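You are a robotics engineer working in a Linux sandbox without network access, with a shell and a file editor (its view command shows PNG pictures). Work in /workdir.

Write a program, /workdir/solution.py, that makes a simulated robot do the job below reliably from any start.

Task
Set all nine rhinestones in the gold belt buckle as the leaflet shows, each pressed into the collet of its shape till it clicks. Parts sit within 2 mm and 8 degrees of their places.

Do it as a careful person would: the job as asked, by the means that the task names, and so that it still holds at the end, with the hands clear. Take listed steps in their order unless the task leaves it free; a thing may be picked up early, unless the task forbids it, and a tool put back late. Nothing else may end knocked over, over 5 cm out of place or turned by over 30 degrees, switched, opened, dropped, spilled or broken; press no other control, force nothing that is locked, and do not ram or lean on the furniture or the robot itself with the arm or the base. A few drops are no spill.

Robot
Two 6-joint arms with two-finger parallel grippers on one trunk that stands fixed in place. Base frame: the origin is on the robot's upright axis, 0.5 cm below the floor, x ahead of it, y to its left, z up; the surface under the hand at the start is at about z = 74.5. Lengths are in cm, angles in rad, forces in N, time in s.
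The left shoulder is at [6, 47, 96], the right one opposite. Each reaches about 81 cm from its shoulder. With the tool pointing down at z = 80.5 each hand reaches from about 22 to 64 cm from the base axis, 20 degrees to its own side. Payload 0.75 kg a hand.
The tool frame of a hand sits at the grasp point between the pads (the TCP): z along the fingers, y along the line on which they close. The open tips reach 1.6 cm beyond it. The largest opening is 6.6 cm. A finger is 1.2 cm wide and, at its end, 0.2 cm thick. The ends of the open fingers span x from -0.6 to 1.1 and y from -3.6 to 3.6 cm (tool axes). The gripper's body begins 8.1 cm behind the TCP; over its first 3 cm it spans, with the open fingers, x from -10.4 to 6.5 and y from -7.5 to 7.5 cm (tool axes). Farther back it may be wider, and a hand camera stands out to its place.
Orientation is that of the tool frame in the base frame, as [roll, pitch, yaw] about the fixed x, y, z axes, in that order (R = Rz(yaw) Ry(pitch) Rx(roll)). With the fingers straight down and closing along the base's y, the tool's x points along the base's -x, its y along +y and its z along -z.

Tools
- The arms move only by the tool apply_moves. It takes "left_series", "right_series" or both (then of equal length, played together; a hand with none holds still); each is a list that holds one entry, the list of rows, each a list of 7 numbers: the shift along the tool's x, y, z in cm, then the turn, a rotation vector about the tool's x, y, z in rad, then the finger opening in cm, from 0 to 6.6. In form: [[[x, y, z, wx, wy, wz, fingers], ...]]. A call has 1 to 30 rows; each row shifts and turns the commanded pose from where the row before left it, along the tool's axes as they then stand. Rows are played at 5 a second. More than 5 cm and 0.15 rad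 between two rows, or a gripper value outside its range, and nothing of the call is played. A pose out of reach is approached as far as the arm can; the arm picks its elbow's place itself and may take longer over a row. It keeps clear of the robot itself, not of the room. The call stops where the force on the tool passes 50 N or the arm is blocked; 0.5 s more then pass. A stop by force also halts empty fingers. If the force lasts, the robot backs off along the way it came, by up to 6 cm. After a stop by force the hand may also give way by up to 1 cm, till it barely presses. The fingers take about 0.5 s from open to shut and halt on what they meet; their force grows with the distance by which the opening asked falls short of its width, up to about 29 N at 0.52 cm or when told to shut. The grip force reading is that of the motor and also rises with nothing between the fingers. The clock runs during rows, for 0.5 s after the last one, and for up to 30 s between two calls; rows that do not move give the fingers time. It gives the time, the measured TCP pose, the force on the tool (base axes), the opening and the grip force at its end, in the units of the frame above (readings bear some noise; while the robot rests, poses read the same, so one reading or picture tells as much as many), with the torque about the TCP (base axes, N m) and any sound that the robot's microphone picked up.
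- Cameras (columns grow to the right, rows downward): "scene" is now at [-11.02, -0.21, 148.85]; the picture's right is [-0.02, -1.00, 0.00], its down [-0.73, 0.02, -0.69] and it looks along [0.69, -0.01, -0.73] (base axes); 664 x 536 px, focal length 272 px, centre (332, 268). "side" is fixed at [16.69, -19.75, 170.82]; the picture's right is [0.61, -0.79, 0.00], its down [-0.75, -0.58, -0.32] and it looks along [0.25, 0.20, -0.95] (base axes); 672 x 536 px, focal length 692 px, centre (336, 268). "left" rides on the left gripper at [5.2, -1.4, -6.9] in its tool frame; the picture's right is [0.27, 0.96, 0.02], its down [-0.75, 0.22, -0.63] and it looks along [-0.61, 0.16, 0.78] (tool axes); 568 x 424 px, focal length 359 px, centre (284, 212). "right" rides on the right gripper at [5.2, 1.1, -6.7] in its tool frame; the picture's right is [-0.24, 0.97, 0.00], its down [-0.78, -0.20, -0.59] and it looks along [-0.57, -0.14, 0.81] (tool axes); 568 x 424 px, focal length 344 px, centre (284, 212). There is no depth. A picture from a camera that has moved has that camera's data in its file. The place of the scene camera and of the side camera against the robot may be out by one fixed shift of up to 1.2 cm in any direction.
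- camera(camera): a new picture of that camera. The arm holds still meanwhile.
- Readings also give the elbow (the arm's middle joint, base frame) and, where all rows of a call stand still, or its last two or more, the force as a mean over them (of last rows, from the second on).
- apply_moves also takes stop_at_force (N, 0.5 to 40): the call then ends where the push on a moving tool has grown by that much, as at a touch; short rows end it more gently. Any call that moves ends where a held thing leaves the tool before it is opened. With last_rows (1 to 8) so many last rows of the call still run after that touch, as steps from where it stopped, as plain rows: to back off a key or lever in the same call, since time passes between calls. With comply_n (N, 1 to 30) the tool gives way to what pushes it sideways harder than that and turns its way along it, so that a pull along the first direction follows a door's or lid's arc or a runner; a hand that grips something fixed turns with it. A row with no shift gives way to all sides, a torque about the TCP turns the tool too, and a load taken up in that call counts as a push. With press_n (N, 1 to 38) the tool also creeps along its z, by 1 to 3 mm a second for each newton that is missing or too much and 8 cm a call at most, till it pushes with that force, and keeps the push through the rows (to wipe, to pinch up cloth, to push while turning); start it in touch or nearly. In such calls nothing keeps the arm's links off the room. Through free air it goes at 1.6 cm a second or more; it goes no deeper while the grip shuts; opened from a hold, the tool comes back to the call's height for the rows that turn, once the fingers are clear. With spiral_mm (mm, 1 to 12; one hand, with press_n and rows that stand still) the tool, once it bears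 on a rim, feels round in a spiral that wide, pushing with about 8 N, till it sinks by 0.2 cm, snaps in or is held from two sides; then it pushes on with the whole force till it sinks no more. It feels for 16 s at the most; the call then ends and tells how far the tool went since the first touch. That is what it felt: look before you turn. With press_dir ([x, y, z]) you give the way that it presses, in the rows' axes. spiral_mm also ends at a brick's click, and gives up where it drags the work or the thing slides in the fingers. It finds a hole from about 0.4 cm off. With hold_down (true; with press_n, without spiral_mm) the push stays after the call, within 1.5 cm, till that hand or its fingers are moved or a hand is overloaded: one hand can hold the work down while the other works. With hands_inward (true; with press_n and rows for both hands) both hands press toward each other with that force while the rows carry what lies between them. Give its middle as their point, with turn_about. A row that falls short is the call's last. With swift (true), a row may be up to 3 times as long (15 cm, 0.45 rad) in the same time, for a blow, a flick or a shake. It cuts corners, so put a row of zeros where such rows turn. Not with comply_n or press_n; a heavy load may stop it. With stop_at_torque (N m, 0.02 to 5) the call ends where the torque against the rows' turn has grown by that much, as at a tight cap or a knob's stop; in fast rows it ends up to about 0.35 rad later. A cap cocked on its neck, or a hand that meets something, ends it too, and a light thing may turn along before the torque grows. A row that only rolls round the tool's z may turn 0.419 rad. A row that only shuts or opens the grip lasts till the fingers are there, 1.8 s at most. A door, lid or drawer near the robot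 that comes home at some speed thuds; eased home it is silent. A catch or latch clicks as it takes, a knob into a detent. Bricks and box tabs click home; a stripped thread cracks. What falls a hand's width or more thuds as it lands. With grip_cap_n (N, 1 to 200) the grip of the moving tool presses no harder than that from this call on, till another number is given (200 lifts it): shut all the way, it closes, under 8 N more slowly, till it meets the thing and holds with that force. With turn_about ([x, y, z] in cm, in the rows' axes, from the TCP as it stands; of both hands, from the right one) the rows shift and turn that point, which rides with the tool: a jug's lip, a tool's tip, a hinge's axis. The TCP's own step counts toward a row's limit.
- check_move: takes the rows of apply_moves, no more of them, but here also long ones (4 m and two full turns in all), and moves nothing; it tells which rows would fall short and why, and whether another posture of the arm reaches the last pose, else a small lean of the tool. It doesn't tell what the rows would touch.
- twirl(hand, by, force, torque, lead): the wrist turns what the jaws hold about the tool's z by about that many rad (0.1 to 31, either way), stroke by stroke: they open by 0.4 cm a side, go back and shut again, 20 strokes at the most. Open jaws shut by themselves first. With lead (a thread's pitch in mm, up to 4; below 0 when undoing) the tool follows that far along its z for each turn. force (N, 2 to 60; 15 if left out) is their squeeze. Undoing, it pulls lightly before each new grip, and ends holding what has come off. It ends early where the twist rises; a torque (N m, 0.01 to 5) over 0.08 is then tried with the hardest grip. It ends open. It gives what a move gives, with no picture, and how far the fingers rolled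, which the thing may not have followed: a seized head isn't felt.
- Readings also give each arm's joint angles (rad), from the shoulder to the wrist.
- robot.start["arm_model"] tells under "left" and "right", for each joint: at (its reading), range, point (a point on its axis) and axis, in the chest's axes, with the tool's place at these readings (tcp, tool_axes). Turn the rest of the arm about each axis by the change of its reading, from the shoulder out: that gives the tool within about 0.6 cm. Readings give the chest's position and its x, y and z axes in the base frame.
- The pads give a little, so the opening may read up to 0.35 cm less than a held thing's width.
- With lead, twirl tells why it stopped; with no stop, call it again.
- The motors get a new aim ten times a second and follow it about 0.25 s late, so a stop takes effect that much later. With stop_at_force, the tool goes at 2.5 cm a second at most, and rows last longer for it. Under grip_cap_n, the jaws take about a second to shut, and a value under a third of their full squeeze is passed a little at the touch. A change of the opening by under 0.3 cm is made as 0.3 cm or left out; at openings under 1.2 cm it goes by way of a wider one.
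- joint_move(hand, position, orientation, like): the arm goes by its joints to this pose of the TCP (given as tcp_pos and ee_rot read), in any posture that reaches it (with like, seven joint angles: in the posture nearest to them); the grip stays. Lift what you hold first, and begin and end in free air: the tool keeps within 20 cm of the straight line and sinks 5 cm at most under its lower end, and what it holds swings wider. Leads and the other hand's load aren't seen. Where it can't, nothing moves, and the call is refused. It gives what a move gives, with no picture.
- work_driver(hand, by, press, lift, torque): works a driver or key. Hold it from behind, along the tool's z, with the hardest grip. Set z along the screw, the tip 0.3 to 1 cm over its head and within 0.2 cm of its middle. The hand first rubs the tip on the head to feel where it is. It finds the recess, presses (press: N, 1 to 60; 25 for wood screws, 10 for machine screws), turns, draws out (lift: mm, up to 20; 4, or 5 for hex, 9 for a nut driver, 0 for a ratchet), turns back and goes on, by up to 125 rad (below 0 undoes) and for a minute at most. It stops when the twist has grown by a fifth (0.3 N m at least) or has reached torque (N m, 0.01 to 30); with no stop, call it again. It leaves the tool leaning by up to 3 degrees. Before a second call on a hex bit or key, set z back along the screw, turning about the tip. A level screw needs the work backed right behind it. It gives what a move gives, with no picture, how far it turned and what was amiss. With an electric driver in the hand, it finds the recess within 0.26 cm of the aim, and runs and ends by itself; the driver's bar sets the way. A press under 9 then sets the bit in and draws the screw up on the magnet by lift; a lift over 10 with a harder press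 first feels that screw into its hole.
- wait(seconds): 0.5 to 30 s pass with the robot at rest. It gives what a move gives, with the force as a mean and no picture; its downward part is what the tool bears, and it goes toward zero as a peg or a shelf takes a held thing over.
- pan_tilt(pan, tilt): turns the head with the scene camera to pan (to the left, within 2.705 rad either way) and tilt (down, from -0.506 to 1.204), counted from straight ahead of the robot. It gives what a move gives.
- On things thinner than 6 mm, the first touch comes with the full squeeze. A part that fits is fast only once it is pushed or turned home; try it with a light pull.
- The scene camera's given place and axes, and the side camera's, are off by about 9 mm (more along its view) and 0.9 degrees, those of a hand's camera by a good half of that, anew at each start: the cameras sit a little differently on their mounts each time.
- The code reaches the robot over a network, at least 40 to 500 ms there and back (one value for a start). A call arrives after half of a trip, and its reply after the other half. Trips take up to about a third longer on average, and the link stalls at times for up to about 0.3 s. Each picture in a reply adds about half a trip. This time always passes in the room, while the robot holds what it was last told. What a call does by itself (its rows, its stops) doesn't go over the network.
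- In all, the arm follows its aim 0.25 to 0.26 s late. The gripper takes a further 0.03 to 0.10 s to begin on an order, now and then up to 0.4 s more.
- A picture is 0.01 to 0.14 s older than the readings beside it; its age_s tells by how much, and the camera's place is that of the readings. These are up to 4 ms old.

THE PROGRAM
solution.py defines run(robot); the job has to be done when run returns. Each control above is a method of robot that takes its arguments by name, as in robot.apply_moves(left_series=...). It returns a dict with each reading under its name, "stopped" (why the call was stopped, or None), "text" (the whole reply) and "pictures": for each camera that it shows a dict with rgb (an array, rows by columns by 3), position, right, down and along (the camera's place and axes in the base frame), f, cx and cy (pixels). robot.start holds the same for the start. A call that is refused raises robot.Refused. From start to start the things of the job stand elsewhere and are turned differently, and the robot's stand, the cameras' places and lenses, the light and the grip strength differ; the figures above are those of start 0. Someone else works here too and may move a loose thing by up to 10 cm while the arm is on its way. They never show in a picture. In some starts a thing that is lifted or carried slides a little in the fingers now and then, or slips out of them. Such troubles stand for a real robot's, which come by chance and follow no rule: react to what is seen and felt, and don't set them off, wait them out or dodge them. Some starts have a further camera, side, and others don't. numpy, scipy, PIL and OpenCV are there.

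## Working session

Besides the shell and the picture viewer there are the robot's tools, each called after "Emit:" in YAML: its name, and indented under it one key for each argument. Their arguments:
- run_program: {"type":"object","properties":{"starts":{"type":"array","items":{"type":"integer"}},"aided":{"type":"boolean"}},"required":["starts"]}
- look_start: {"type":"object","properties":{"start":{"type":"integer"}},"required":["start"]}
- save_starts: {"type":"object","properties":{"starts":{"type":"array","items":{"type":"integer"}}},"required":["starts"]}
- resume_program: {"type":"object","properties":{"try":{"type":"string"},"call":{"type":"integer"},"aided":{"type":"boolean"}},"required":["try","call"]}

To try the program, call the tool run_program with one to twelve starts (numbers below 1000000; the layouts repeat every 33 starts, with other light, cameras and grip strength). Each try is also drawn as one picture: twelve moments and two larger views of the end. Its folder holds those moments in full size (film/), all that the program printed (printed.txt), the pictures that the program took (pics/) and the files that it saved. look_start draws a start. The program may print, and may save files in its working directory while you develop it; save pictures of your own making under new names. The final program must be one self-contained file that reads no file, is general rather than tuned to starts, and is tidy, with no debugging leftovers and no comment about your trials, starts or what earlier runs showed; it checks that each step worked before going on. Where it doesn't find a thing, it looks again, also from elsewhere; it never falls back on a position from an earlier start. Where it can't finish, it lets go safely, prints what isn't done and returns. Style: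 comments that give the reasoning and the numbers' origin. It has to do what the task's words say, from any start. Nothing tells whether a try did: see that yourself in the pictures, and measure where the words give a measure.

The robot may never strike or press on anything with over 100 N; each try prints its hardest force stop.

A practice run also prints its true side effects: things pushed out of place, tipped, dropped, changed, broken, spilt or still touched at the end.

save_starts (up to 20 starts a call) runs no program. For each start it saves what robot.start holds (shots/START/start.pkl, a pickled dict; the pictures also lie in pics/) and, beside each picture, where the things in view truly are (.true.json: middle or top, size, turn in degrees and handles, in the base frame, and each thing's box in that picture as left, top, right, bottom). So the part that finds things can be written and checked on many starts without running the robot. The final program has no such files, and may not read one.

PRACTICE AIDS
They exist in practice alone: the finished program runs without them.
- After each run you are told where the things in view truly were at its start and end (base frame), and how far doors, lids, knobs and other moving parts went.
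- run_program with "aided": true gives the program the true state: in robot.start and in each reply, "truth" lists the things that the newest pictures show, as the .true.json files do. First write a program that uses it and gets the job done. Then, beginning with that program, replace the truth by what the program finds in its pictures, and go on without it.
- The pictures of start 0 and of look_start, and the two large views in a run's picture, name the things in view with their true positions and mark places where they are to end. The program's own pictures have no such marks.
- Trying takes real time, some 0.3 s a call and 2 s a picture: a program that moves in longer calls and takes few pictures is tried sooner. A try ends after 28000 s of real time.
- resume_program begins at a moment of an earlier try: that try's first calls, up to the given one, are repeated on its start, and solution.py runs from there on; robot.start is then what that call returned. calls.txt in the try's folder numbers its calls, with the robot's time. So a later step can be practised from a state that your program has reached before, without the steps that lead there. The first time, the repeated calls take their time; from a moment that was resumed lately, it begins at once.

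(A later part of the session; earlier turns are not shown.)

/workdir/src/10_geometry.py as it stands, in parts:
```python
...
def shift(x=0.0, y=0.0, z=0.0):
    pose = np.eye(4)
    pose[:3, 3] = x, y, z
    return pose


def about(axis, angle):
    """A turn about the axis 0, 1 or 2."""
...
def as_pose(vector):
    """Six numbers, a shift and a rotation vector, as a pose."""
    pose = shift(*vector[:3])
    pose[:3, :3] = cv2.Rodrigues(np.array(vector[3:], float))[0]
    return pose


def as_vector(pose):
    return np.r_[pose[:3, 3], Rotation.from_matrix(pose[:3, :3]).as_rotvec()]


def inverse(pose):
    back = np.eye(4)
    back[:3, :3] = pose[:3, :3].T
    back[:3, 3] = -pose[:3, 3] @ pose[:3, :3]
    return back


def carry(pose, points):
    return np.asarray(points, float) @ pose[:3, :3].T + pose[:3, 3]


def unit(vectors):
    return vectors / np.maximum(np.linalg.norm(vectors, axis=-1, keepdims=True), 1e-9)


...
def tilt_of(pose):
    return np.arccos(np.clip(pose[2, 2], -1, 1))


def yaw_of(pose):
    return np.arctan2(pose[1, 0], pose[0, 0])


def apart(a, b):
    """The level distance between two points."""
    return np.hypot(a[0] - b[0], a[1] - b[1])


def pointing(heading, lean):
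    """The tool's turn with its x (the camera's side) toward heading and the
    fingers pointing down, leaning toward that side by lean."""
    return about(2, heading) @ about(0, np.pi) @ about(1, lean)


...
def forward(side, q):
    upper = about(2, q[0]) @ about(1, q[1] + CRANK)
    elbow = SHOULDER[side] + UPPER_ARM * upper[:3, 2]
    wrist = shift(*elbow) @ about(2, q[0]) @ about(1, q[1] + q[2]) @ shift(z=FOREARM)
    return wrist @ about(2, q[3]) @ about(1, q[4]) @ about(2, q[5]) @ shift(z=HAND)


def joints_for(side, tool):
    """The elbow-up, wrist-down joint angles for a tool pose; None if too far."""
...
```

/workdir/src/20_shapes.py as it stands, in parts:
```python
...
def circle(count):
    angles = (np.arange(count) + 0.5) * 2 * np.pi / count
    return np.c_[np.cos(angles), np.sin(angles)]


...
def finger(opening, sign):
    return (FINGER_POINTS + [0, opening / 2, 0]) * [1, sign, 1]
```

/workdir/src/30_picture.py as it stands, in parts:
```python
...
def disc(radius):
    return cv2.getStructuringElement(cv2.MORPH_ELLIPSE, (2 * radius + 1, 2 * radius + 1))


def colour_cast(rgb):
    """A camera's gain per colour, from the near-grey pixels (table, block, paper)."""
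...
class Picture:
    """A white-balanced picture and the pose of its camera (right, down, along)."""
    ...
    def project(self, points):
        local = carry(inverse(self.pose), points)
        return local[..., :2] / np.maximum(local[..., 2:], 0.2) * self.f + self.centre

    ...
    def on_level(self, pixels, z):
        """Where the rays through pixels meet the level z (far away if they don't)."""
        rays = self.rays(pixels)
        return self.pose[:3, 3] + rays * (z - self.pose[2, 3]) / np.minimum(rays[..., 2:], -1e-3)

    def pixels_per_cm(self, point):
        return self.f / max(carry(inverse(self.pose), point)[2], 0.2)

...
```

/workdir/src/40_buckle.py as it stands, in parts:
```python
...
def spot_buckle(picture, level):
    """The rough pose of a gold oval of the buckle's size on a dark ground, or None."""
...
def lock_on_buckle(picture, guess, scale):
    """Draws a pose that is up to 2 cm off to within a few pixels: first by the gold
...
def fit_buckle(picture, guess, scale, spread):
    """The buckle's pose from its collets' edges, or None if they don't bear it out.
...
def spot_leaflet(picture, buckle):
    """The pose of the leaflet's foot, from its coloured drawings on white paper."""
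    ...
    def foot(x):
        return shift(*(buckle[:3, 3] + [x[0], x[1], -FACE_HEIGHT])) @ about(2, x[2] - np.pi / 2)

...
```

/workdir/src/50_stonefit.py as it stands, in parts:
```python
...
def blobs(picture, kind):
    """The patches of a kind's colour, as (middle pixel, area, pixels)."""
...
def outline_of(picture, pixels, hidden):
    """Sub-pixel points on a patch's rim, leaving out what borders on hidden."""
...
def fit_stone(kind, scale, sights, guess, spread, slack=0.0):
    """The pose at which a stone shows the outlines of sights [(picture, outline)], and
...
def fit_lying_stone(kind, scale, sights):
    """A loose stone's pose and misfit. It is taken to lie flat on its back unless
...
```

```bash
cd /workdir && cat > src/60_arm.py <<'EOF'
# ---------------------------------------------------------------------------
# An arm. Its joints are soft and have friction, so each order is the wanted
# angle plus what the joint will trail by (from orders against readings).
# ---------------------------------------------------------------------------

FRICTION = np.array([0.005, 0.014, 0.007, 0.006, 0.006, 0.005])
STIFFNESS = np.array([100.0, 220.0, 170.0, 60.0, 80.0, 30.0])  # N m per rad
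OPEN = 6.6
MOUNT_SPREAD = [0.4] * 3 + [0.01] * 3  # the stated errors of a hand camera's place
JOINT_SPREAD = [0.02] * 3 + [0.05] * 3  # of a joint's zero: the tool is 2 to 6 degrees off in all


class Setback(Exception):
    """A step didn't work out; the job looks again and goes on from what it sees."""


def leeway(q):
    """How far the joints are from the ends of their use: the shoulder keeps 0.08 rad
    for pressing, the elbow stays bent, and the wrist away from straight."""
    if q is None:
        return -1.0
    return min(1.14 - q[1], q[2] - 0.5, 1.5 - abs(q[3]), q[4] - 0.3, 2.1 - q[4], 2.93 - abs(q[5]))


class Arm:
    def __init__(self, robot, side):
        self.robot, self.side = robot, side
        self.read(robot.start)
        self.aim = forward(side, self.joints)  # the pose last ordered
        self.grip = OPEN  # the opening last ordered
        self.offsets = np.zeros(6)  # true joint angles minus read ones
        self.trim = np.zeros(6)  # what descents at the present place were found to need
        self.casts = []
        self.given_mount = inverse(self.aim) @ Picture(robot.camera(camera=side)["pictures"][side], 1).pose
        self.mount = self.given_mount
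        self.parked = False

    def read(self, reply):
        pose = shift(*reply[self.side + "_tcp_pos"])
        pose[:3, :3] = Rotation.from_euler("xyz", reply[self.side + "_ee_rot"]).as_matrix()
        self.joints = joints_for(self.side, pose)
        self.opening = reply[self.side + "_opening"]
        self.force = np.array(reply.get(self.side + "_mean force", reply[self.side + "_contact_force"]))
        self.reply = reply
        dev_read(self, reply)  #DEV

    def tool_at(self, q):
        return forward(self.side, q + self.offsets)

    @property
    def tool(self):
        return self.tool_at(self.joints)

    def solve(self, tool):
        """The joint readings at which the tool truly has that pose; None if too far."""
        q = joints_for(self.side, tool)
        return None if q is None else q - self.offsets

    def sag(self, q):
        """The part of the arm's weight that its motors don't make up for."""
        wrist = carry(forward(self.side, q), [0, 0, -HAND])
        return np.array([0, -0.027 * apart(wrist, SHOULDER[self.side]) / 55, -0.006, 0, -0.002, 0])

    def rows_to(self, goal):
        """Rows from the last order to goal. The robot rounds them, so the same
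        rounding is made here, and what it leaves over goes into the next row."""
        way = as_vector(inverse(self.aim) @ goal)
        rows = []
        for left in range(1 + int(max(np.linalg.norm(way[:3]) / 4.9, np.linalg.norm(way[3:]) / 0.145)), 0, -1):
            step = as_vector(inverse(self.aim) @ goal) / left
            step = np.r_[step[:3].round(2), step[3:].round(3)]
            self.aim = self.aim @ as_pose(step)
            rows.append([*step.tolist(), round(float(self.grip), 2)])
        return rows

    def send(self, rows):
        """Plays rows; tells why they were stopped, if they were."""
        for first in range(0, len(rows), 30):
            self.read(self.robot.apply_moves(**{self.side + "_series": [rows[first:first + 30]]}))
            if self.reply["stopped"]:
                return self.reply["stopped"]
        return None

    def order(self, angles):
        """Orders joint angles, one set a row, and lets the arm come to rest."""
        angles = [*angles, angles[-1], angles[-1]]
        stopped = self.send([row for q in angles for row in self.rows_to(forward(self.side, q + self.sag(q)))])
        dev_order(self, angles)  #DEV
        if stopped:
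            # It isn't known how far the rows got: go up, and order a pose outright.
            self.aim = forward(self.side, self.joints + self.sag(self.joints))
            self.send(self.rows_to(shift(z=7) @ self.aim))
            self.reset_aim()
            raise Setback(f"the {self.side} arm stopped: {stopped}")

    def reset_aim(self):
        """Rows only add to the robot's aim; a joint move sets it, so it is known again."""
        self.read(self.robot.joint_move(
            hand=self.side, position=self.aim[:3, 3].tolist(), like=self.reply[self.side + "_joint angles"],
            orientation=Rotation.from_matrix(self.aim[:3, :3]).as_euler("xyz").tolist()))

    def between(self, a, b):
        """Joint angles from a to b, at 2.5 cm and 0.12 rad a row: gentle on a held stone."""
        change = np.abs(b - a)
        way = np.linalg.norm((self.tool_at(a) - self.tool_at(b))[:3, 3])
        return np.linspace(a, b, 2 + int(max(way / 2.5, np.linalg.norm(change) / 0.12)))[1:]

    def through(self, corners):
        """Moves through sets of joint angles, pausing at each, as the arm follows 0.25 s late."""
        angles = []
        for a, b in zip([self.joints, *corners], corners):
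            leg = self.between(a, b) + FRICTION * np.clip((b - a) / 0.004, -1, 1)
            angles += [*leg, leg[-1]]
        self.order(angles)

    def set_grip(self, opening):
        self.grip = opening
        self.send([[0, 0, 0, 0, 0, 0, round(float(opening), 2)]] * 4)  # the fingers may start 0.5 s late

    def over(self, goal, height):
        """Joint angles with the fingertips straight over their place at goal. The hand
        swings about the tips on the way, 2 degrees a cm, so that every joint slides one
        way all through a descent: then friction holds each back alike every time."""
        tip = carry(goal, TIP)
        frame = shift(*tip) @ about(2, np.arctan2(*(tip - SHOULDER[self.side])[1::-1]))
        q = self.solve(frame @ as_pose(np.array([0, 0, 1, 0.02, -0.025, 0]) * height) @ inverse(frame) @ goal)
        if leeway(q) < -0.08:
            raise Setback("the place is out of reach")
        return q

    def descend(self, goal, heights):
        """Goes down through heights over goal; first up, if the hand is under the first."""
        line = [self.over(goal, height) for height in heights]
        drag = FRICTION * np.sign(self.over(goal, 0) - self.over(goal, 1))
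        angles = [q + drag + self.trim for q in line]
        if carry(self.tool, TIP)[2] < carry(goal, TIP)[2] + heights[0] - 0.5:
            angles = [line[0] - drag + self.trim] * 3 + angles
        self.order(angles)

    def miss(self, goal):
        return carry(self.tool, TIP) - carry(goal, TIP)

    def settle(self, goal, aside, above):
        """Repeats a descent, mending its orders, till it ends that near to goal."""
        for attempt in range(8):
            self.descend(goal, [2.0, 1.5, 1.0, 0.6, 0.3, 0.1, 0.0])
            miss = self.miss(goal)
            log("  settle", attempt, miss, (self.trim * 1000).round())  #DEV
            if np.hypot(*miss[:2]) < aside and abs(miss[2]) < above:
                return
            self.trim = np.clip(self.trim + (0.7 if attempt else 1) * (self.over(goal, 0) - self.joints), -0.03, 0.03)

    def torques(self, point, force):
        """The joint torques (N m) with which the hand exerts force at point."""
        local = carry(inverse(self.tool), point)
        moved = np.array([carry(self.tool_at(self.joints + turn), local) for turn in 1e-4 * np.eye(6)])
        return (moved - point) @ force / 1e-4 / 100

    def press(self, forces):
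        """Presses straight down with each of forces (N) in turn, till a click is heard.
        A lower order alone would push sideways as hard as down, so each joint is
        wound up by its own share, and the shares are mended by the force felt."""
        mend = np.zeros(3)
        for force in forces:
            wanted = np.array([0.0, 0.0, force])
            wound = self.joints - self.torques(carry(self.tool, TIP), wanted + mend) / STIFFNESS
            self.order([wound])
            log("  press", force, self.force, carry(self.tool, TIP), self.opening)  #DEV
            if "click" in self.reply["text"]:
                return True
            mend = np.clip(mend + 0.5 * (wanted - self.force), -8, 8)
        return False

    def photograph(self):
        data = self.robot.camera(camera=self.side)["pictures"][self.side]
        self.casts.append(colour_cast(data["rgb"]))
        picture = Picture(data, np.median(self.casts, axis=0).astype(np.float32))
        picture.tool, picture.joints = self.tool, self.joints
        picture.pose = picture.tool @ self.mount
        for sign in (-1, 1):
            outline = picture.project(carry(picture.tool, finger(self.opening, sign)))
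            cv2.fillConvexPoly(picture.fingers, cv2.convexHull(outline.astype(np.int32)), 1)
        picture.fingers = cv2.dilate(picture.fingers, disc(3))
        dev_photo(self, picture, data)  #DEV
        return picture


def calibrate(arms, views, buckle):
    """Finds the joints' zeros and the cameras' mounts with which all views agree on one
    level buckle, and sets them. views: [(arm, joint readings, the pose of a buckle of
    scale 1 in the camera's axes)]. Gives the buckle's pose and scale, and each view's miss."""
    spread = np.array((JOINT_SPREAD + MOUNT_SPREAD) * len(arms) + [3, 3, 3, 0.1, 0.03])

    def unpack(x):
        x = x * spread
        parts = {arm: (p[:6], as_pose(p[6:]) @ arm.given_mount) for arm, p in zip(arms, x[:-5].reshape(-1, 12))}
        return parts, buckle @ shift(*x[-5:-2]) @ about(2, x[-2]), 1 + x[-1]

    def misses(x):
        parts, pose, scale = unpack(x)
        return np.array([as_vector(inverse(pose) @ forward(arm.side, joints + parts[arm][0]) @ parts[arm][1]
                                   @ shift(*(scale - 1) * seen[:3, 3]) @ seen) * [1, 1, 1, 10, 10, 10]
                         for arm, joints, seen in views])

    # A view is good to about 0.04 cm and 0.004 rad.
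    x = least_squares(lambda x: np.r_[misses(x).ravel() / 0.04, x], np.zeros(len(spread)),
                      loss="soft_l1", f_scale=1.5, ftol=1e-5).x
    parts, pose, scale = unpack(x)
    for arm in arms:
        arm.offsets, arm.mount = parts[arm]
    return pose, scale, np.linalg.norm(misses(x), axis=1)


EOF
cat > src/70_bench.py <<'EOF'
# ---------------------------------------------------------------------------
# What is known of the bench, and ways, views and grips that keep clear of it
# ---------------------------------------------------------------------------


class Stone:
    def __init__(self, kind, pose):
        self.kind, self.pose = kind, pose
        self.measured = False  # else only its place is known, roughly
        self.doubts = 0  # how often it didn't look like a stone or couldn't be taken
        self.failed = []  # the tool poses at which it couldn't be taken

    @property
    def middle(self):
        return carry(self.pose, MIDDLE)


class Bench:
    def __init__(self, buckle, leaflet):
        self.buckle, self.scale = buckle, 1.0
        self.leaflet = shift(*-buckle[:3, 3]) @ leaflet  # from the buckle: the scene camera's error drops out
        self.loose = []
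        self.filled = {}  # place: the stone that is set there

    @property
    def table(self):
        return self.buckle[2, 3] - FACE_HEIGHT * self.scale

    def collet(self, place):
        return self.buckle @ shift(*np.multiply(place, self.scale))

    def on_block(self, points, margin=0.0):
        return (np.abs(carry(inverse(self.buckle), points)[..., :2]) < BLOCK * self.scale + margin).all(-1)

    def gaps(self, points, margin, but=None):
        """How high points are over whatever is under them, or within margin beside them."""
        heights = np.where(self.on_block(points, margin), self.buckle[2, 3], self.table)
        x, y, _ = carry(inverse(self.leaflet), points - self.buckle[:3, 3]).T
        card = np.clip((y + margin + 0.5) * np.tan(LEAFLET_SLOPE), 0, 29)  # up to 44 cm wide and 28 high
        heights = np.maximum(heights, self.table + card * (np.abs(x) < 22 + margin))
        heights[points[:, 0] < 19 + margin] = 84  # the robot's own stand
        heights[points[:, 1] < self.buckle[1, 3] - 52 + margin] += 20  # bead stems of the work next door
        for stone in [*self.loose, *self.filled.values()]:
            if stone is not but:
                half = stone.kind.foot.max(0) * self.scale
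                if not stone.measured or tilt_of(stone.pose) > 0.3:
                    half = half.max()
                off = (points - stone.middle)[:, :2] @ about(2, yaw_of(stone.pose))[:2, :2]
                near = (np.abs(off) < half + margin).all(1)
                heights[near] = np.maximum(heights[near], stone.middle[2] + STONE_HEIGHT - MIDDLE[2])
        return points[:, 2] - heights

    def clearance(self, tool, opening, but=None):
        """How much lower the hand could be. Its body allows for the boards, 1.1 cm thick."""
        fingers = carry(tool, np.r_[finger(opening, 1), finger(opening, -1)])
        body = carry(tool, BODY)
        return min(self.gaps(fingers, 0.12, but).min(), self.gaps(body, 1.0, but).min() - 0.6,
                   body[:, 2].min() - self.table - 1.7)

    def in_sight(self, eye, point, but=None):
        line = point + unit(eye - point) * np.arange(1.0, 14.0, 0.7)[:, None]
        return self.gaps(line, 0.8, but).min() > 0


def route(bench, arm, goal):
    """Joint angles to go through: up, across and down to the tool pose goal.
    It goes as low as is clear, so that a stone that slips has no far to fall."""
    start, end = arm.tool, arm.solve(goal)
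    if end is None:
        raise Setback("the place is out of reach")
    opening = max(arm.opening, arm.grip)
    for level in bench.table + np.array([0, 6, 8, 10, 13, 16, 20, 25, 31]):
        a, b = (arm.solve(shift(z=max(0, level - pose[2, 3])) @ pose) for pose in (start, goal))
        if a is None or b is None:
            break
        if all(bench.clearance(arm.tool_at(q), opening) > 1.5 for q in [a, *arm.between(a, b)]):
            return [a, b, end]
    raise Setback("there is no clear way")


def viewpoints(bench, arm, point, distance, but=None, rolls=(0.0,)):
    """The tool poses from which the hand's camera sees point over its open
    fingers, each with its joint angles and the direction of the view."""
    ray = arm.mount[:3, :3] @ unit(np.array([0.0, -0.17, 1.0]))
    found = []
    for heading, lean, roll in itertools.product(np.arange(24) * np.pi / 12, np.arange(-0.75, 0.95, 0.15), rolls):
        tool = shift(*point) @ pointing(heading, lean) @ about(0, roll) @ shift(*-(arm.mount[:3, 3] + distance * ray))
        q = arm.solve(tool)
        if (leeway(q) > 0.05 and bench.clearance(tool, OPEN) > 1.8
                and bench.in_sight(carry(tool, arm.mount[:3, 3]), point, but)):
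            found.append((tool, q, tool[:3, :3] @ ray))
    return found


def strain(bench, arm, tool, opening, but=None):
    """What it costs to work at a tool pose: more near a joint's end; infinite if it can't be."""
    room = leeway(arm.solve(tool))
    if room < 0 or bench.clearance(tool, opening, but) < 0:
        return np.inf
    return 6 * max(0.0, 0.1 - room)


class Grip:
    """A way to take a stone by two opposite sides, the fingers closing level."""

    SPARE = 0.9  # by which the open fingers are wider than the stone
    RAISED = 0.3  # the fingertips over the stone's back: so far it can enter its collet

    def __init__(self, kind, scale, angle, lean, cost):
        self.angle, self.lean = angle, lean
        self.across = about(2, angle)[:3, 0]
        self.width = 2 * scale * (kind.corners @ self.across).max()
        self.opening = self.width + self.SPARE
        # Leaning, a finger lies on the stone with only a corner.
        self.cost = cost + 4 * (lean - 0.05) ** 2

    def slant(self, pose):
        return abs(pose[2, :3] @ self.across)

    def tool(self, pose):
        """The tool's pose on a stone that lies at pose."""
        x, y, _ = pose[:3, :3] @ self.across
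        lowest = TIP - [0.5 * np.clip(self.lean / 0.45, -1, 1), 0, 0]
        return (shift(*carry(pose, MIDDLE) - MIDDLE + [0, 0, self.RAISED])
                @ pointing(np.arctan2(y, x) + np.pi / 2, self.lean) @ shift(*-lowest))


def grips_for(kind, scale):
    return [Grip(kind, scale, angle, lean, cost)
            for angle, cost in kind.faces for lean in np.radians(np.arange(-42, 43, 6))]


EOF
cat > src/80_job.py <<'EOF'
# ---------------------------------------------------------------------------
# The job
# ---------------------------------------------------------------------------


class Job:
    def __init__(self, robot):
        self.robot = robot
        self.arms = [Arm(robot, side) for side in SHOULDER]
        self.bench = None

    # ----- getting about

    def park(self, arm):
        """Takes a hand high up in front of its shoulder, out of the view and the other's way."""
        rest = shift(30, 0.9 * SHOULDER[arm.side][1], 105) @ pointing(np.pi, 0)
        if not arm.parked:
            arm.through(route(self.bench, arm, rest) if self.bench else [arm.solve(rest)])
            arm.reset_aim()
            arm.parked = True

    def go(self, arm, tool):
        for other in self.arms:
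            if other is not arm:
                self.park(other)
        arm.parked = False
        arm.through(route(self.bench, arm, tool))

    def nearest_arm(self, point):
        return min(self.arms, key=lambda arm: apart(point, SHOULDER[arm.side]) + 3 * arm.parked)

    def look_at(self, arm, point, distance, slant=0.0, but=None):
        """A picture of point, as nearly as can be from slant off the vertical."""
        for farther in (0, 4, 9):
            views = viewpoints(self.bench, arm, point, distance + farther, but)
            if views:
                self.go(arm, min(views, key=lambda view: 8 * abs(np.arccos(-view[2][2]) - slant)
                                 + np.linalg.norm(view[1] - arm.joints))[0])
                return arm.photograph()
        raise Setback("there is no view of the place")

    # ----- finding the buckle, and the arms' errors

    def find_bench(self):
        for arm in self.arms:
            self.park(arm)
        for pan, tilt in ((0, 0.9), (0.3, 0.8), (-0.3, 0.8), (0, 1.05)):
            self.robot.pan_tilt(pan=pan, tilt=tilt)
            data = self.robot.camera(camera="scene")["pictures"]["scene"]
            picture = Picture(data, colour_cast(data["rgb"]))
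            buckle = spot_buckle(picture, 74.0 + FACE_HEIGHT)  # the table's stated height, good to 1 cm
            if buckle is not None:
                self.bench = Bench(buckle, spot_leaflet(picture, buckle))
                log("bench", buckle[:3, 3], self.bench.leaflet[:3, 3], np.degrees(yaw_of(self.bench.leaflet)))  #DEV
                return
        raise Setback("the buckle isn't to be seen")

    def view_buckle(self, arm, views):
        """Takes a picture of the whole buckle, and calibrates anew if it could be measured."""
        bench = self.bench
        picture = arm.photograph()
        for guess in (bench.buckle, spot_buckle(picture, bench.buckle[2, 3])):
            if guess is None:
                continue
            pose = fit_buckle(picture, lock_on_buckle(picture, guess, bench.scale), bench.scale, [1] * 3 + [0.1] * 3)
            if pose is not None:
                seen = inverse(picture.pose) @ pose
                seen[:3, 3] /= bench.scale
                views.append((arm, arm.joints, seen))
                bench.buckle, bench.scale, misses = calibrate(self.arms, views, bench.buckle)
                log("calibrated", len(views), bench.buckle[:3, 3], bench.scale, misses.round(2))  #DEV
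                return

    def measure_arms(self):
        """Views the buckle with each hand from ten postures, each as unlike the others as can be."""
        bench, views = self.bench, []
        for arm in sorted(self.arms, key=lambda arm: -apart(bench.buckle[:3, 3], SHOULDER[arm.side])):
            # The first view is from far off: till then the hand may be 3 cm from where it is read.
            tried = []
            for distance in [21] + [15, 18] * 8:
                choice = [view for view in viewpoints(bench, arm, bench.buckle[:3, 3], distance, rolls=(-0.3, 0, 0.3))
                          if 0.45 < np.arccos(-view[2][2]) < 0.95]  # slanting, to show the collets' walls
                if not choice:
                    continue
                tool, q, _ = max(choice, key=lambda view: min(
                    [np.linalg.norm((view[1] - q) * [1, 1, 1, 1, 1, 0.5]) for q in tried], default=0)
                    - 0.08 * np.linalg.norm(view[1] - arm.joints))
                tried.append(q)
                self.go(arm, tool)
                self.view_buckle(arm, views)
                if sum(view[0] is arm for view in views) == 10:
                    break
            log("arm", arm.side, np.degrees(arm.offsets), arm.mount[:3, 3])  #DEV
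            if sum(view[0] is arm for view in views) < 4:
                raise Setback(f"the {arm.side} camera couldn't measure the buckle")

    # ----- finding the stones

    def note_stones(self, picture):
        """Adds to the loose stones whatever has a stone's colour and about its size."""
        bench = self.bench
        for kind in KINDS:
            for pixel, area, _ in blobs(picture, kind):
                point = picture.on_level(pixel, bench.buckle[2, 3] + MIDDLE[2])
                if not bench.on_block(point):
                    point = picture.on_level(pixel, bench.table + 0.9)  # between table and board
                size = area / picture.pixels_per_cm(point) ** 2 / kind.area
                x, y, _ = carry(inverse(bench.leaflet), point - bench.buckle[:3, 3])
                drawn = y > 0.5 and abs(x) < 23
                if not 0.4 < size < 3 or drawn or apart(point, bench.buckle[:3, 3]) > 44:
                    continue
                if not any(stone.kind is kind and apart(stone.middle, point) < 1.5
                           for stone in [*bench.loose, *bench.filled.values()]):
                    bench.loose.append(Stone(kind, shift(*point - MIDDLE)))
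                    log("noted", kind.name, point, size)  #DEV

    def survey(self, slant):
        """Looks over the table round the buckle; a picture from 27 cm covers 40 by 20 cm."""
        bench = self.bench
        side = 1 if self.arms[1].parked else -1
        for row, y in enumerate(side * np.array([26, 9, -9, -26])):
            for x in (-15, -1, 13)[::(-1) ** row]:
                point = np.array([max(bench.buckle[0, 3] + x, 30), bench.buckle[1, 3] + y, bench.table + 3.5])
                arm = min(self.arms, key=lambda arm: apart(point, SHOULDER[arm.side]))
                try:
                    self.note_stones(self.look_at(arm, point, 24, slant))
                except Setback as setback:
                    print("Left out a view:", setback)

    def sight(self, picture, stone, within):
        """The outline of the patch of a stone's colour that is nearest to where it should show."""
        scale = picture.pixels_per_cm(stone.middle)
        expected = picture.project(stone.middle)
        patches = [(np.linalg.norm(pixel - expected) / scale, pixels)
                   for pixel, area, pixels in blobs(picture, stone.kind) if area > 0.3 * stone.kind.area * scale ** 2]
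        off, pixels = min(patches, key=lambda patch: patch[0], default=(np.inf, None))
        outline = outline_of(picture, pixels, picture.fingers) if off < within else []
        if len(outline) < 12:
            if stone in self.bench.loose:
                self.bench.loose.remove(stone)
            self.note_stones(picture)
            raise Setback(f"the {stone.kind.name} stone isn't where it was")
        return picture, outline

    def measure_stone(self, arm, stone):
        """Finds how a loose stone lies, from above and from the side."""
        bench = self.bench
        above = self.sight(self.look_at(arm, stone.middle, 14, 0.0, stone), stone, 3.0)
        stone.pose = shift(*above[0].on_level(above[1].mean(0), stone.middle[2]) - stone.middle) @ stone.pose
        self.note_stones(above[0])
        aside = self.sight(self.look_at(arm, stone.middle, 14, 1.0, stone), stone, 2.0)
        pose, misfit = fit_lying_stone(stone.kind, bench.scale, [above, aside])
        dev_fit(self, "measure", stone.kind, pose, [above, aside], misfit)  #DEV
        if misfit > 1.2:
            stone.doubts += 1
            raise Setback(f"what looked like a {stone.kind.name} stone has another shape")
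        stone.pose, stone.measured = pose, True
        bench.loose = [other for other in bench.loose
                       if other is stone or other.kind is not stone.kind or apart(other.middle, stone.middle) > 1.3]

    # ----- taking a stone

    def options(self, grips, poses, but=None):
        """{(arm, grip): (cost, pose)} for the best of poses at which that arm can use that grip."""
        found = {}
        for arm, grip, pose in itertools.product(self.arms, grips, poses):
            if grip.slant(pose) < 0.35:
                cost = strain(self.bench, arm, grip.tool(pose), grip.opening, but) + 6 * grip.slant(pose)
                if cost < found.get((arm, grip), (np.inf,))[0]:
                    found[arm, grip] = cost, pose
        return found

    def take(self, arm, stone, grip):
        """Grips a loose stone and lifts it. Gives its pose in the tool's axes."""
        bench = self.bench
        arm.grip = grip.opening
        self.go(arm, arm.tool_at(arm.over(grip.tool(stone.pose), 3.5)))
        arm.trim = np.zeros(6)
        arm.settle(shift(z=1.4) @ grip.tool(stone.pose), 0.15, 0.2)
        sight = self.sight(arm.photograph(), stone, 1.0)
        stone.pose, misfit = fit_stone(stone.kind, bench.scale, [sight], stone.pose, [0.1, 0.1, 0.02, 0, 0, 0.03])
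        dev_fit(self, "before", stone.kind, stone.pose, [sight], misfit)  #DEV
        goal = grip.tool(stone.pose)
        stone.failed.append(goal)
        arm.settle(goal, 0.08, 0.06)
        arm.set_grip(0.0)
        log("gripped", arm.opening, grip.width, arm.miss(goal))  #DEV
        if abs(arm.opening - grip.width) > 0.45:
            self.let_go(arm, grip)
            raise Setback("the fingers didn't shut on the stone")
        sight = self.sight(arm.photograph(), stone, 1.0)
        stone.pose, misfit = fit_stone(stone.kind, bench.scale, [sight], stone.pose, [0.15, 0.15, 0.02, 0.01, 0.01, 0.1])
        dev_fit(self, "gripped", stone.kind, stone.pose, [sight], misfit)  #DEV
        held = inverse(arm.tool) @ stone.pose
        arm.through([arm.over(goal, 3.5)])
        bench.loose.remove(stone)
        stone.failed = []
        return held

    def let_go(self, arm, grip):
        arm.set_grip(grip.opening)
        arm.through([arm.over(arm.tool, 3.5)])

    def measure_held(self, arm, stone, held):
        """The held stone's pose in the tool's axes, from a new picture: it may have slid."""
        if arm.opening < 0.5:
            raise Setback("the stone slipped out of the fingers")
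        picture = arm.photograph()
        stone.pose = arm.tool @ held
        sight = self.sight(picture, stone, 1.5)
        pose, misfit = fit_stone(stone.kind, self.bench.scale, [sight], stone.pose, [0.05] * 3 + [0.03] * 3)
        dev_fit(self, "held", stone.kind, pose, [sight], misfit)  #DEV
        log("  moved in hand", as_vector(inverse(stone.pose) @ pose))  #DEV
        stone.pose = pose
        return inverse(arm.tool) @ pose, picture

    def lay_down(self, arm, stone, grip, held, pose):
        """Puts the held stone on the table at pose, to take it anew."""
        self.go(arm, arm.tool_at(arm.over(pose @ inverse(held), 3.5)))
        held, _ = self.measure_held(arm, stone, held)
        goal = pose @ inverse(held)
        arm.trim = np.zeros(6)
        arm.settle(shift(z=0.7) @ goal, 0.4, 0.15)
        arm.descend(goal, [0.4, 0.2, 0.0, -0.1])
        stone.pose = arm.tool @ held
        self.let_go(arm, grip)
        self.bench.loose.append(stone)

    # ----- setting a stone

    def insert(self, arm, stone, grip, held, seat):
        bench = self.bench
        in_buckle = inverse(bench.buckle) @ seat
        self.go(arm, arm.tool_at(arm.over(seat @ inverse(held), 3.5)))
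        arm.trim = np.zeros(6)
        for attempt in range(4):
            arm.settle(shift(z=WALL + 0.6) @ seat @ inverse(held), 0.15, 0.2)
            held, picture = self.measure_held(arm, stone, held)
            buckle = fit_buckle(picture, bench.buckle, bench.scale, [0.15, 0.15, 0.05, 0.005, 0.005, 0.015])
            if buckle is not None:
                seat = buckle @ in_buckle
            goal = seat @ inverse(held)
            arm.settle(shift(z=WALL + 0.12) @ goal, 0.03, 0.08)
            arm.descend(shift(z=WALL + 0.12) @ goal, [-0.15, -0.3, -0.45, -0.6])
            log("lowered", arm.miss(goal), arm.force)  #DEV
            clicked = "click" in arm.reply["text"] or arm.press([4])
            log("leaned", arm.miss(goal), arm.force, clicked)  #DEV
            dev_truth(self, arm, stone, seat)  #DEV
            if clicked or arm.miss(goal)[2] < WALL - 0.12:
                clicked = clicked or arm.press([9, 14, 20, 26])
                log("pressed", arm.miss(goal), arm.force, clicked)  #DEV
                dev_truth(self, arm, stone, seat)  #DEV
                break
        arm.order([arm.joints])
        self.let_go(arm, grip)
        dev_truth(self, arm, stone, seat)  #DEV
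        stone.pose = seat
        if not clicked:
            arm.set_grip(0.0)
            top = shift(z=STONE_HEIGHT - Grip.RAISED + 0.3) @ grip.tool(seat)
            arm.settle(top, 0.08, 0.12)
            arm.descend(top, [-0.2, -0.4])
            clicked = "click" in arm.reply["text"] or arm.press([5, 10, 15, 20, 26, 32, 38])
            arm.order([arm.joints])
            arm.through([arm.over(arm.tool, 3.5)])
            dev_truth(self, arm, stone, seat)  #DEV
        return clicked

    def advance(self, kind, place):
        """Takes one loose stone a step on: into its collet, or to where it can be taken better."""
        bench = self.bench
        stones = [stone for stone in bench.loose if stone.kind is kind and stone.doubts < 2]
        if not stones:
            self.survey(0.3)
            return
        stone = min(stones, key=lambda stone: apart(stone.middle, bench.buckle[:3, 3]) + 30 * stone.doubts)
        viewer = self.nearest_arm(stone.middle)
        viewer.grip = OPEN
        self.measure_stone(viewer, stone)
        grips = grips_for(kind, bench.scale)
        takes = self.options(grips, [stone.pose], stone)
        sets = self.options(grips, [bench.collet(place) @ about(2, turn) for turn in kind.turns], stone)
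        direct = {way: takes[way][0] + sets[way][0] + way[1].cost for way in takes if way in sets}
        log("options", len(takes), len(sets), len(direct))  #DEV
        if direct:
            arm, grip = min(direct, key=direct.get)
            log("direct", arm.side, np.degrees([grip.angle, grip.lean]), direct[arm, grip])  #DEV
            if arm is not viewer:
                arm.grip = OPEN
                yaw = stone.pose
                self.measure_stone(arm, stone)
                stone.pose = max((stone.pose @ about(2, turn) for turn in kind.turns), key=lambda p: p[:3, 0] @ yaw[:3, 0])
            held = self.take(arm, stone, grip)
            clicked = self.insert(arm, stone, grip, held, sets[arm, grip][1])
            log("RESULT", kind.name, place, clicked)  #DEV
            bench.filled[place] = stone
        else:
            stone.doubts += 2

    def work(self):
        self.find_bench()
        self.measure_arms()
        self.survey(0.0)
        for kind in KINDS:
            for place in kind.places:
                for _ in range(2):
                    if place not in self.bench.filled:
                        try:
                            self.advance(kind, place)
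                        except Setback as setback:
                            print(setback)


def run(robot):
    Job(robot).work()
EOF
cat > dev/hooks.py <<'EOF'


# ===== development hooks =====
import pickle as _pk, builtins as _bi, traceback as _tb, time as _time
np.set_printoptions(precision=3, suppress=True, linewidth=250)
_S = dict(lines=[], truth={}, t=0, orders=[], photos=[], fits=[], tiles=[], calls=0)
def log(*a):
    _S['lines'].append(f"[{_S['calls']}] " + ' '.join(str(round(float(v), 3) if isinstance(v, (float, np.floating)) else v) for v in a))
def print(*a):
    log('PRINT', *a); _bi.print(*a)
def _truth(r):
    if r.get('truth'):
        _S['stones'] = [t for t in r['truth'] if 'rhinestone' in t['name']] or _S.get('stones', [])
        for t in r['truth']: _S['truth'][t['name']] = t
def dev_read(arm, r):
    _S['t'] = r['t']; _truth(r)
    extra = [l for l in r['text'].split('\n') if l.strip() and not l.startswith(('t:', 'left_', 'right_', 'chest', 'head', 'truth'))]
    if extra and _S['calls'] > 2: log('TEXT', ' | '.join(extra)[:300])
def dev_order(arm, angles):
    _S['orders'].append((_S['calls'], arm.side, np.array(angles), arm.joints, arm.force))
def dev_photo(arm, p, data):
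    p.call = _S['calls']
    _S['photos'].append(dict(call=p.call, side=arm.side, pose=p.pose, tool=p.tool, joints=arm.joints, opening=arm.opening, cast=np.median(arm.casts, axis=0), data={k: v for k, v in data.items() if k != 'rgb'}, stones=_S.get('stones')))
def _near(kind, pt):
    c = [t for t in _S.get('stones', []) if kind.name in t['name']]
    return min(c, key=lambda t: np.linalg.norm(np.array(t['centre']) - pt)) if c else None
def _tile(pic, kind, pose, scale, o, text):
    uv = pic.project(carry(pose, MIDDLE)); w = pic.pixels_per_cm(pose[:3, 3]) * 2.3; N = 190; sc = N / (2 * w)
    im = cv2.warpAffine((255 * (pic.rgb.clip(0, 255) / 255) ** .7).astype(np.uint8), np.array([[1 / sc, 0, uv[0] - w], [0, 1 / sc, uv[1] - w]]), (N, N), flags=cv2.INTER_CUBIC | cv2.WARP_INVERSE_MAP)
    if o is not None:
        cv2.polylines(im, [cv2.convexHull(((pic.project(carry(pose, kind.corners * scale)) - uv + w) * sc * 16).astype(np.int32))], True, (0, 255, 255), 1, cv2.LINE_AA, 4)
        for q in (o - uv + w) * sc: cv2.circle(im, tuple(int(v * 16) for v in q), 12, (255, 255, 255), -1, cv2.LINE_AA, 4)
    cv2.putText(im, f'{pic.call} {text}', (2, 12), 0, .45, (0, 255, 0), 1); _S['tiles'].append(im)
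def dev_fit(job, tag, kind, pose, sights, misfit):
    m = carry(pose, [0, 0, .61]); t = _near(kind, m); per = 360 / len(kind.turns)
    log(tag, kind.name, m.round(2), 'tilt', round(np.degrees(tilt_of(pose)), 1), 'misfit', misfit, *(['| err', (m - t['centre']).round(2), round((np.degrees(yaw_of(pose)) - t['yaw'] + per / 2) % per - per / 2, 1), 'true tilt', t['tilt']] if t else []))
    _S['fits'].append(dict(tag=tag, kind=kind.name, pose=pose, sights=[(p.call, o) for p, o in sights], truth=t, scale=job.bench.scale, misfit=misfit))
    for p, o in sights: _tile(p, kind, pose, job.bench.scale, o, f'{tag} {misfit:.2f}')
def dev_truth(job, arm, stone, seat):
    if 'stones' not in _S: return
    p = arm.photograph(); t = _near(stone.kind, seat[:3, 3]); per = 360 / len(stone.kind.turns)
    log('  TRUE', (np.array(t['centre']) - carry(seat, [0, 0, .61])).round(2), 'yaw', round((t['yaw'] - np.degrees(yaw_of(seat)) + per / 2) % per - per / 2, 1), 'tilt', t['tilt'], t['foot_top_z'])
    _tile(p, stone.kind, seat, 1, None, 'check')
class _Robot:
    def __init__(s, r): s._r = r; s.start = r.start; s.Refused = r.Refused
    def __getattr__(s, n):
        def f(**k):
            _S['calls'] += 1; r = getattr(s._r, n)(**k); _truth(r); return r
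        return f
_run = run
_init = Job.__init__
def _keep(s, robot): _S['job'] = s; _init(s, robot)
Job.__init__ = _keep
def run(robot):
    t0 = _time.process_time()
    try: _run(_Robot(robot))
    except Exception: log(_tb.format_exc()); raise
    finally:
        log('END t', _S['t'], 'cpu', _time.process_time() - t0)
        open('log.txt', 'w').write('\n'.join(_S['lines']) + '\n')
        j = _S['job']; b = j.bench
        _pk.dump(dict(orders=_S['orders'], photos=_S['photos'], fits=_S['fits'], truth=_S['truth'], arms={a.side: (a.offsets, a.mount, a.given_mount) for a in j.arms}, bench=b and (b.buckle, b.scale, b.leaflet)), open('log.pkl', 'wb'))
        T = _S['tiles']
        for k in range(0, len(T), 48):
            t = T[k:k + 48]; t += [t[0] * 0] * (-len(t) % 8)
            cv2.imwrite(f'tiles{k // 48}.png', np.vstack([np.hstack(t[i:i + 8]) for i in range(0, len(t), 8)])[:, :, ::-1])
EOF
cat > build.sh <<'EOF'
#!/bin/bash
# build.sh [final|extra.py]
cd /workdir
if [ "$1" = final ]; then cat src/*.py | grep -v '#DEV$' > solution.py; else cat src/*.py dev/hooks.py $1 > solution.py; fi
python3 -c "compile(open('solution.py').read(),'solution.py','exec')" && wc -l solution.py
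EOF
chmod +x build.sh; ./build.sh
```

```text
1255 solution.py
```

Emit:
run_program:
  starts: [6]
  aided: true

```text
start 6: the program ran to its end; ended at 1565 s after 640 calls; force stops 0; side effects: none; picture: runs/010_start6/film.png
truly, at the start (base frame, cm): oblong red rhinestone middle [38.9, -11.8, 74.1], turned 120.0 degrees; square green rhinestone middle [39.6, -1.1, 74.1], turned -134.0 degrees; square green rhinestone middle [46.0, 24.7, 74.1], turned 33.0 degrees; pointed purple rhinestone middle [35.5, -6.2, 74.1], turned -13.0 degrees; pointed purple rhinestone middle [34.0, 3.6, 74.1], turned -20.0 degrees; round pink rhinestone middle [58.8, -8.9, 74.1], turned 1.0 degrees; round pink rhinestone middle [50.3, -16.7, 75.0], turned 101.0 degrees; round pink rhinestone middle [37.7, 6.8, 74.1], turned 9.0 degrees; round pink rhinestone middle [57.1, 6.3, 74.1], turned -98.0 degrees; stone board middle [46.5, 16.7, 73.9], turned -87.0 degrees; gold belt buckle middle [48.8, -1.3, 76.2], turned -84.0 degrees; stone board middle [50.0, -21.6, 73.9], turned -85.0 degrees; leaflet middle [71.3, 4.5, 86.4], turned -78.0 degrees; red barrel bead middle [46.2, -36.6, 75.5], turned -34.0 degrees; gold spacer bead middle [43.5, -40.6, 74.8], turned -34.0 degrees; faceted pink bead middle [40.9, -44.5, 75.2], turned -34.0 degrees
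truly, at the end (base frame, cm): oblong red rhinestone middle [48.7, -1.3, 76.7], turned -84.0 degrees; square green rhinestone middle [48.3, 2.2, 76.9], turned -174.0 degrees; square green rhinestone middle [49.1, -4.8, 76.7], turned 96.0 degrees; pointed purple rhinestone middle [48.0, 5.2, 76.7], turned 97.0 degrees; pointed purple rhinestone middle [49.4, -7.8, 76.7], turned -84.0 degrees; round pink rhinestone middle [45.3, 0.4, 76.7], turned 4.0 degrees; round pink rhinestone middle [45.7, -3.6, 76.7], turned 25.0 degrees; round pink rhinestone middle [51.7, 1.0, 76.7], turned -52.0 degrees; round pink rhinestone middle [57.1, 6.3, 74.1], turned -98.0 degrees; stone board middle [46.5, 16.7, 73.9], turned -87.0 degrees; faceted pink bead middle [40.9, -44.5, 75.2], turned -34.0 degrees; gold belt buckle middle [48.7, -1.3, 76.2], turned -84.0 degrees; gold spacer bead middle [43.5, -40.6, 74.8], turned -34.0 degrees; round cream bead middle [45.0, -47.3, 75.1], turned -34.0 degrees; red barrel bead middle [46.2, -36.6, 75.5], turned -34.0 degrees; bead board middle [45.6, -41.9, 73.9], turned -34.0 degrees
Left out a view: there is no view of the place
the right arm stopped: stopped in row 9 (right hand): the held thing left the tool; the commanded pose is now the measured one
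the round pink stone isn't where it was
the round pink stone isn't where it was
Left out a view: there is no view of the place
```

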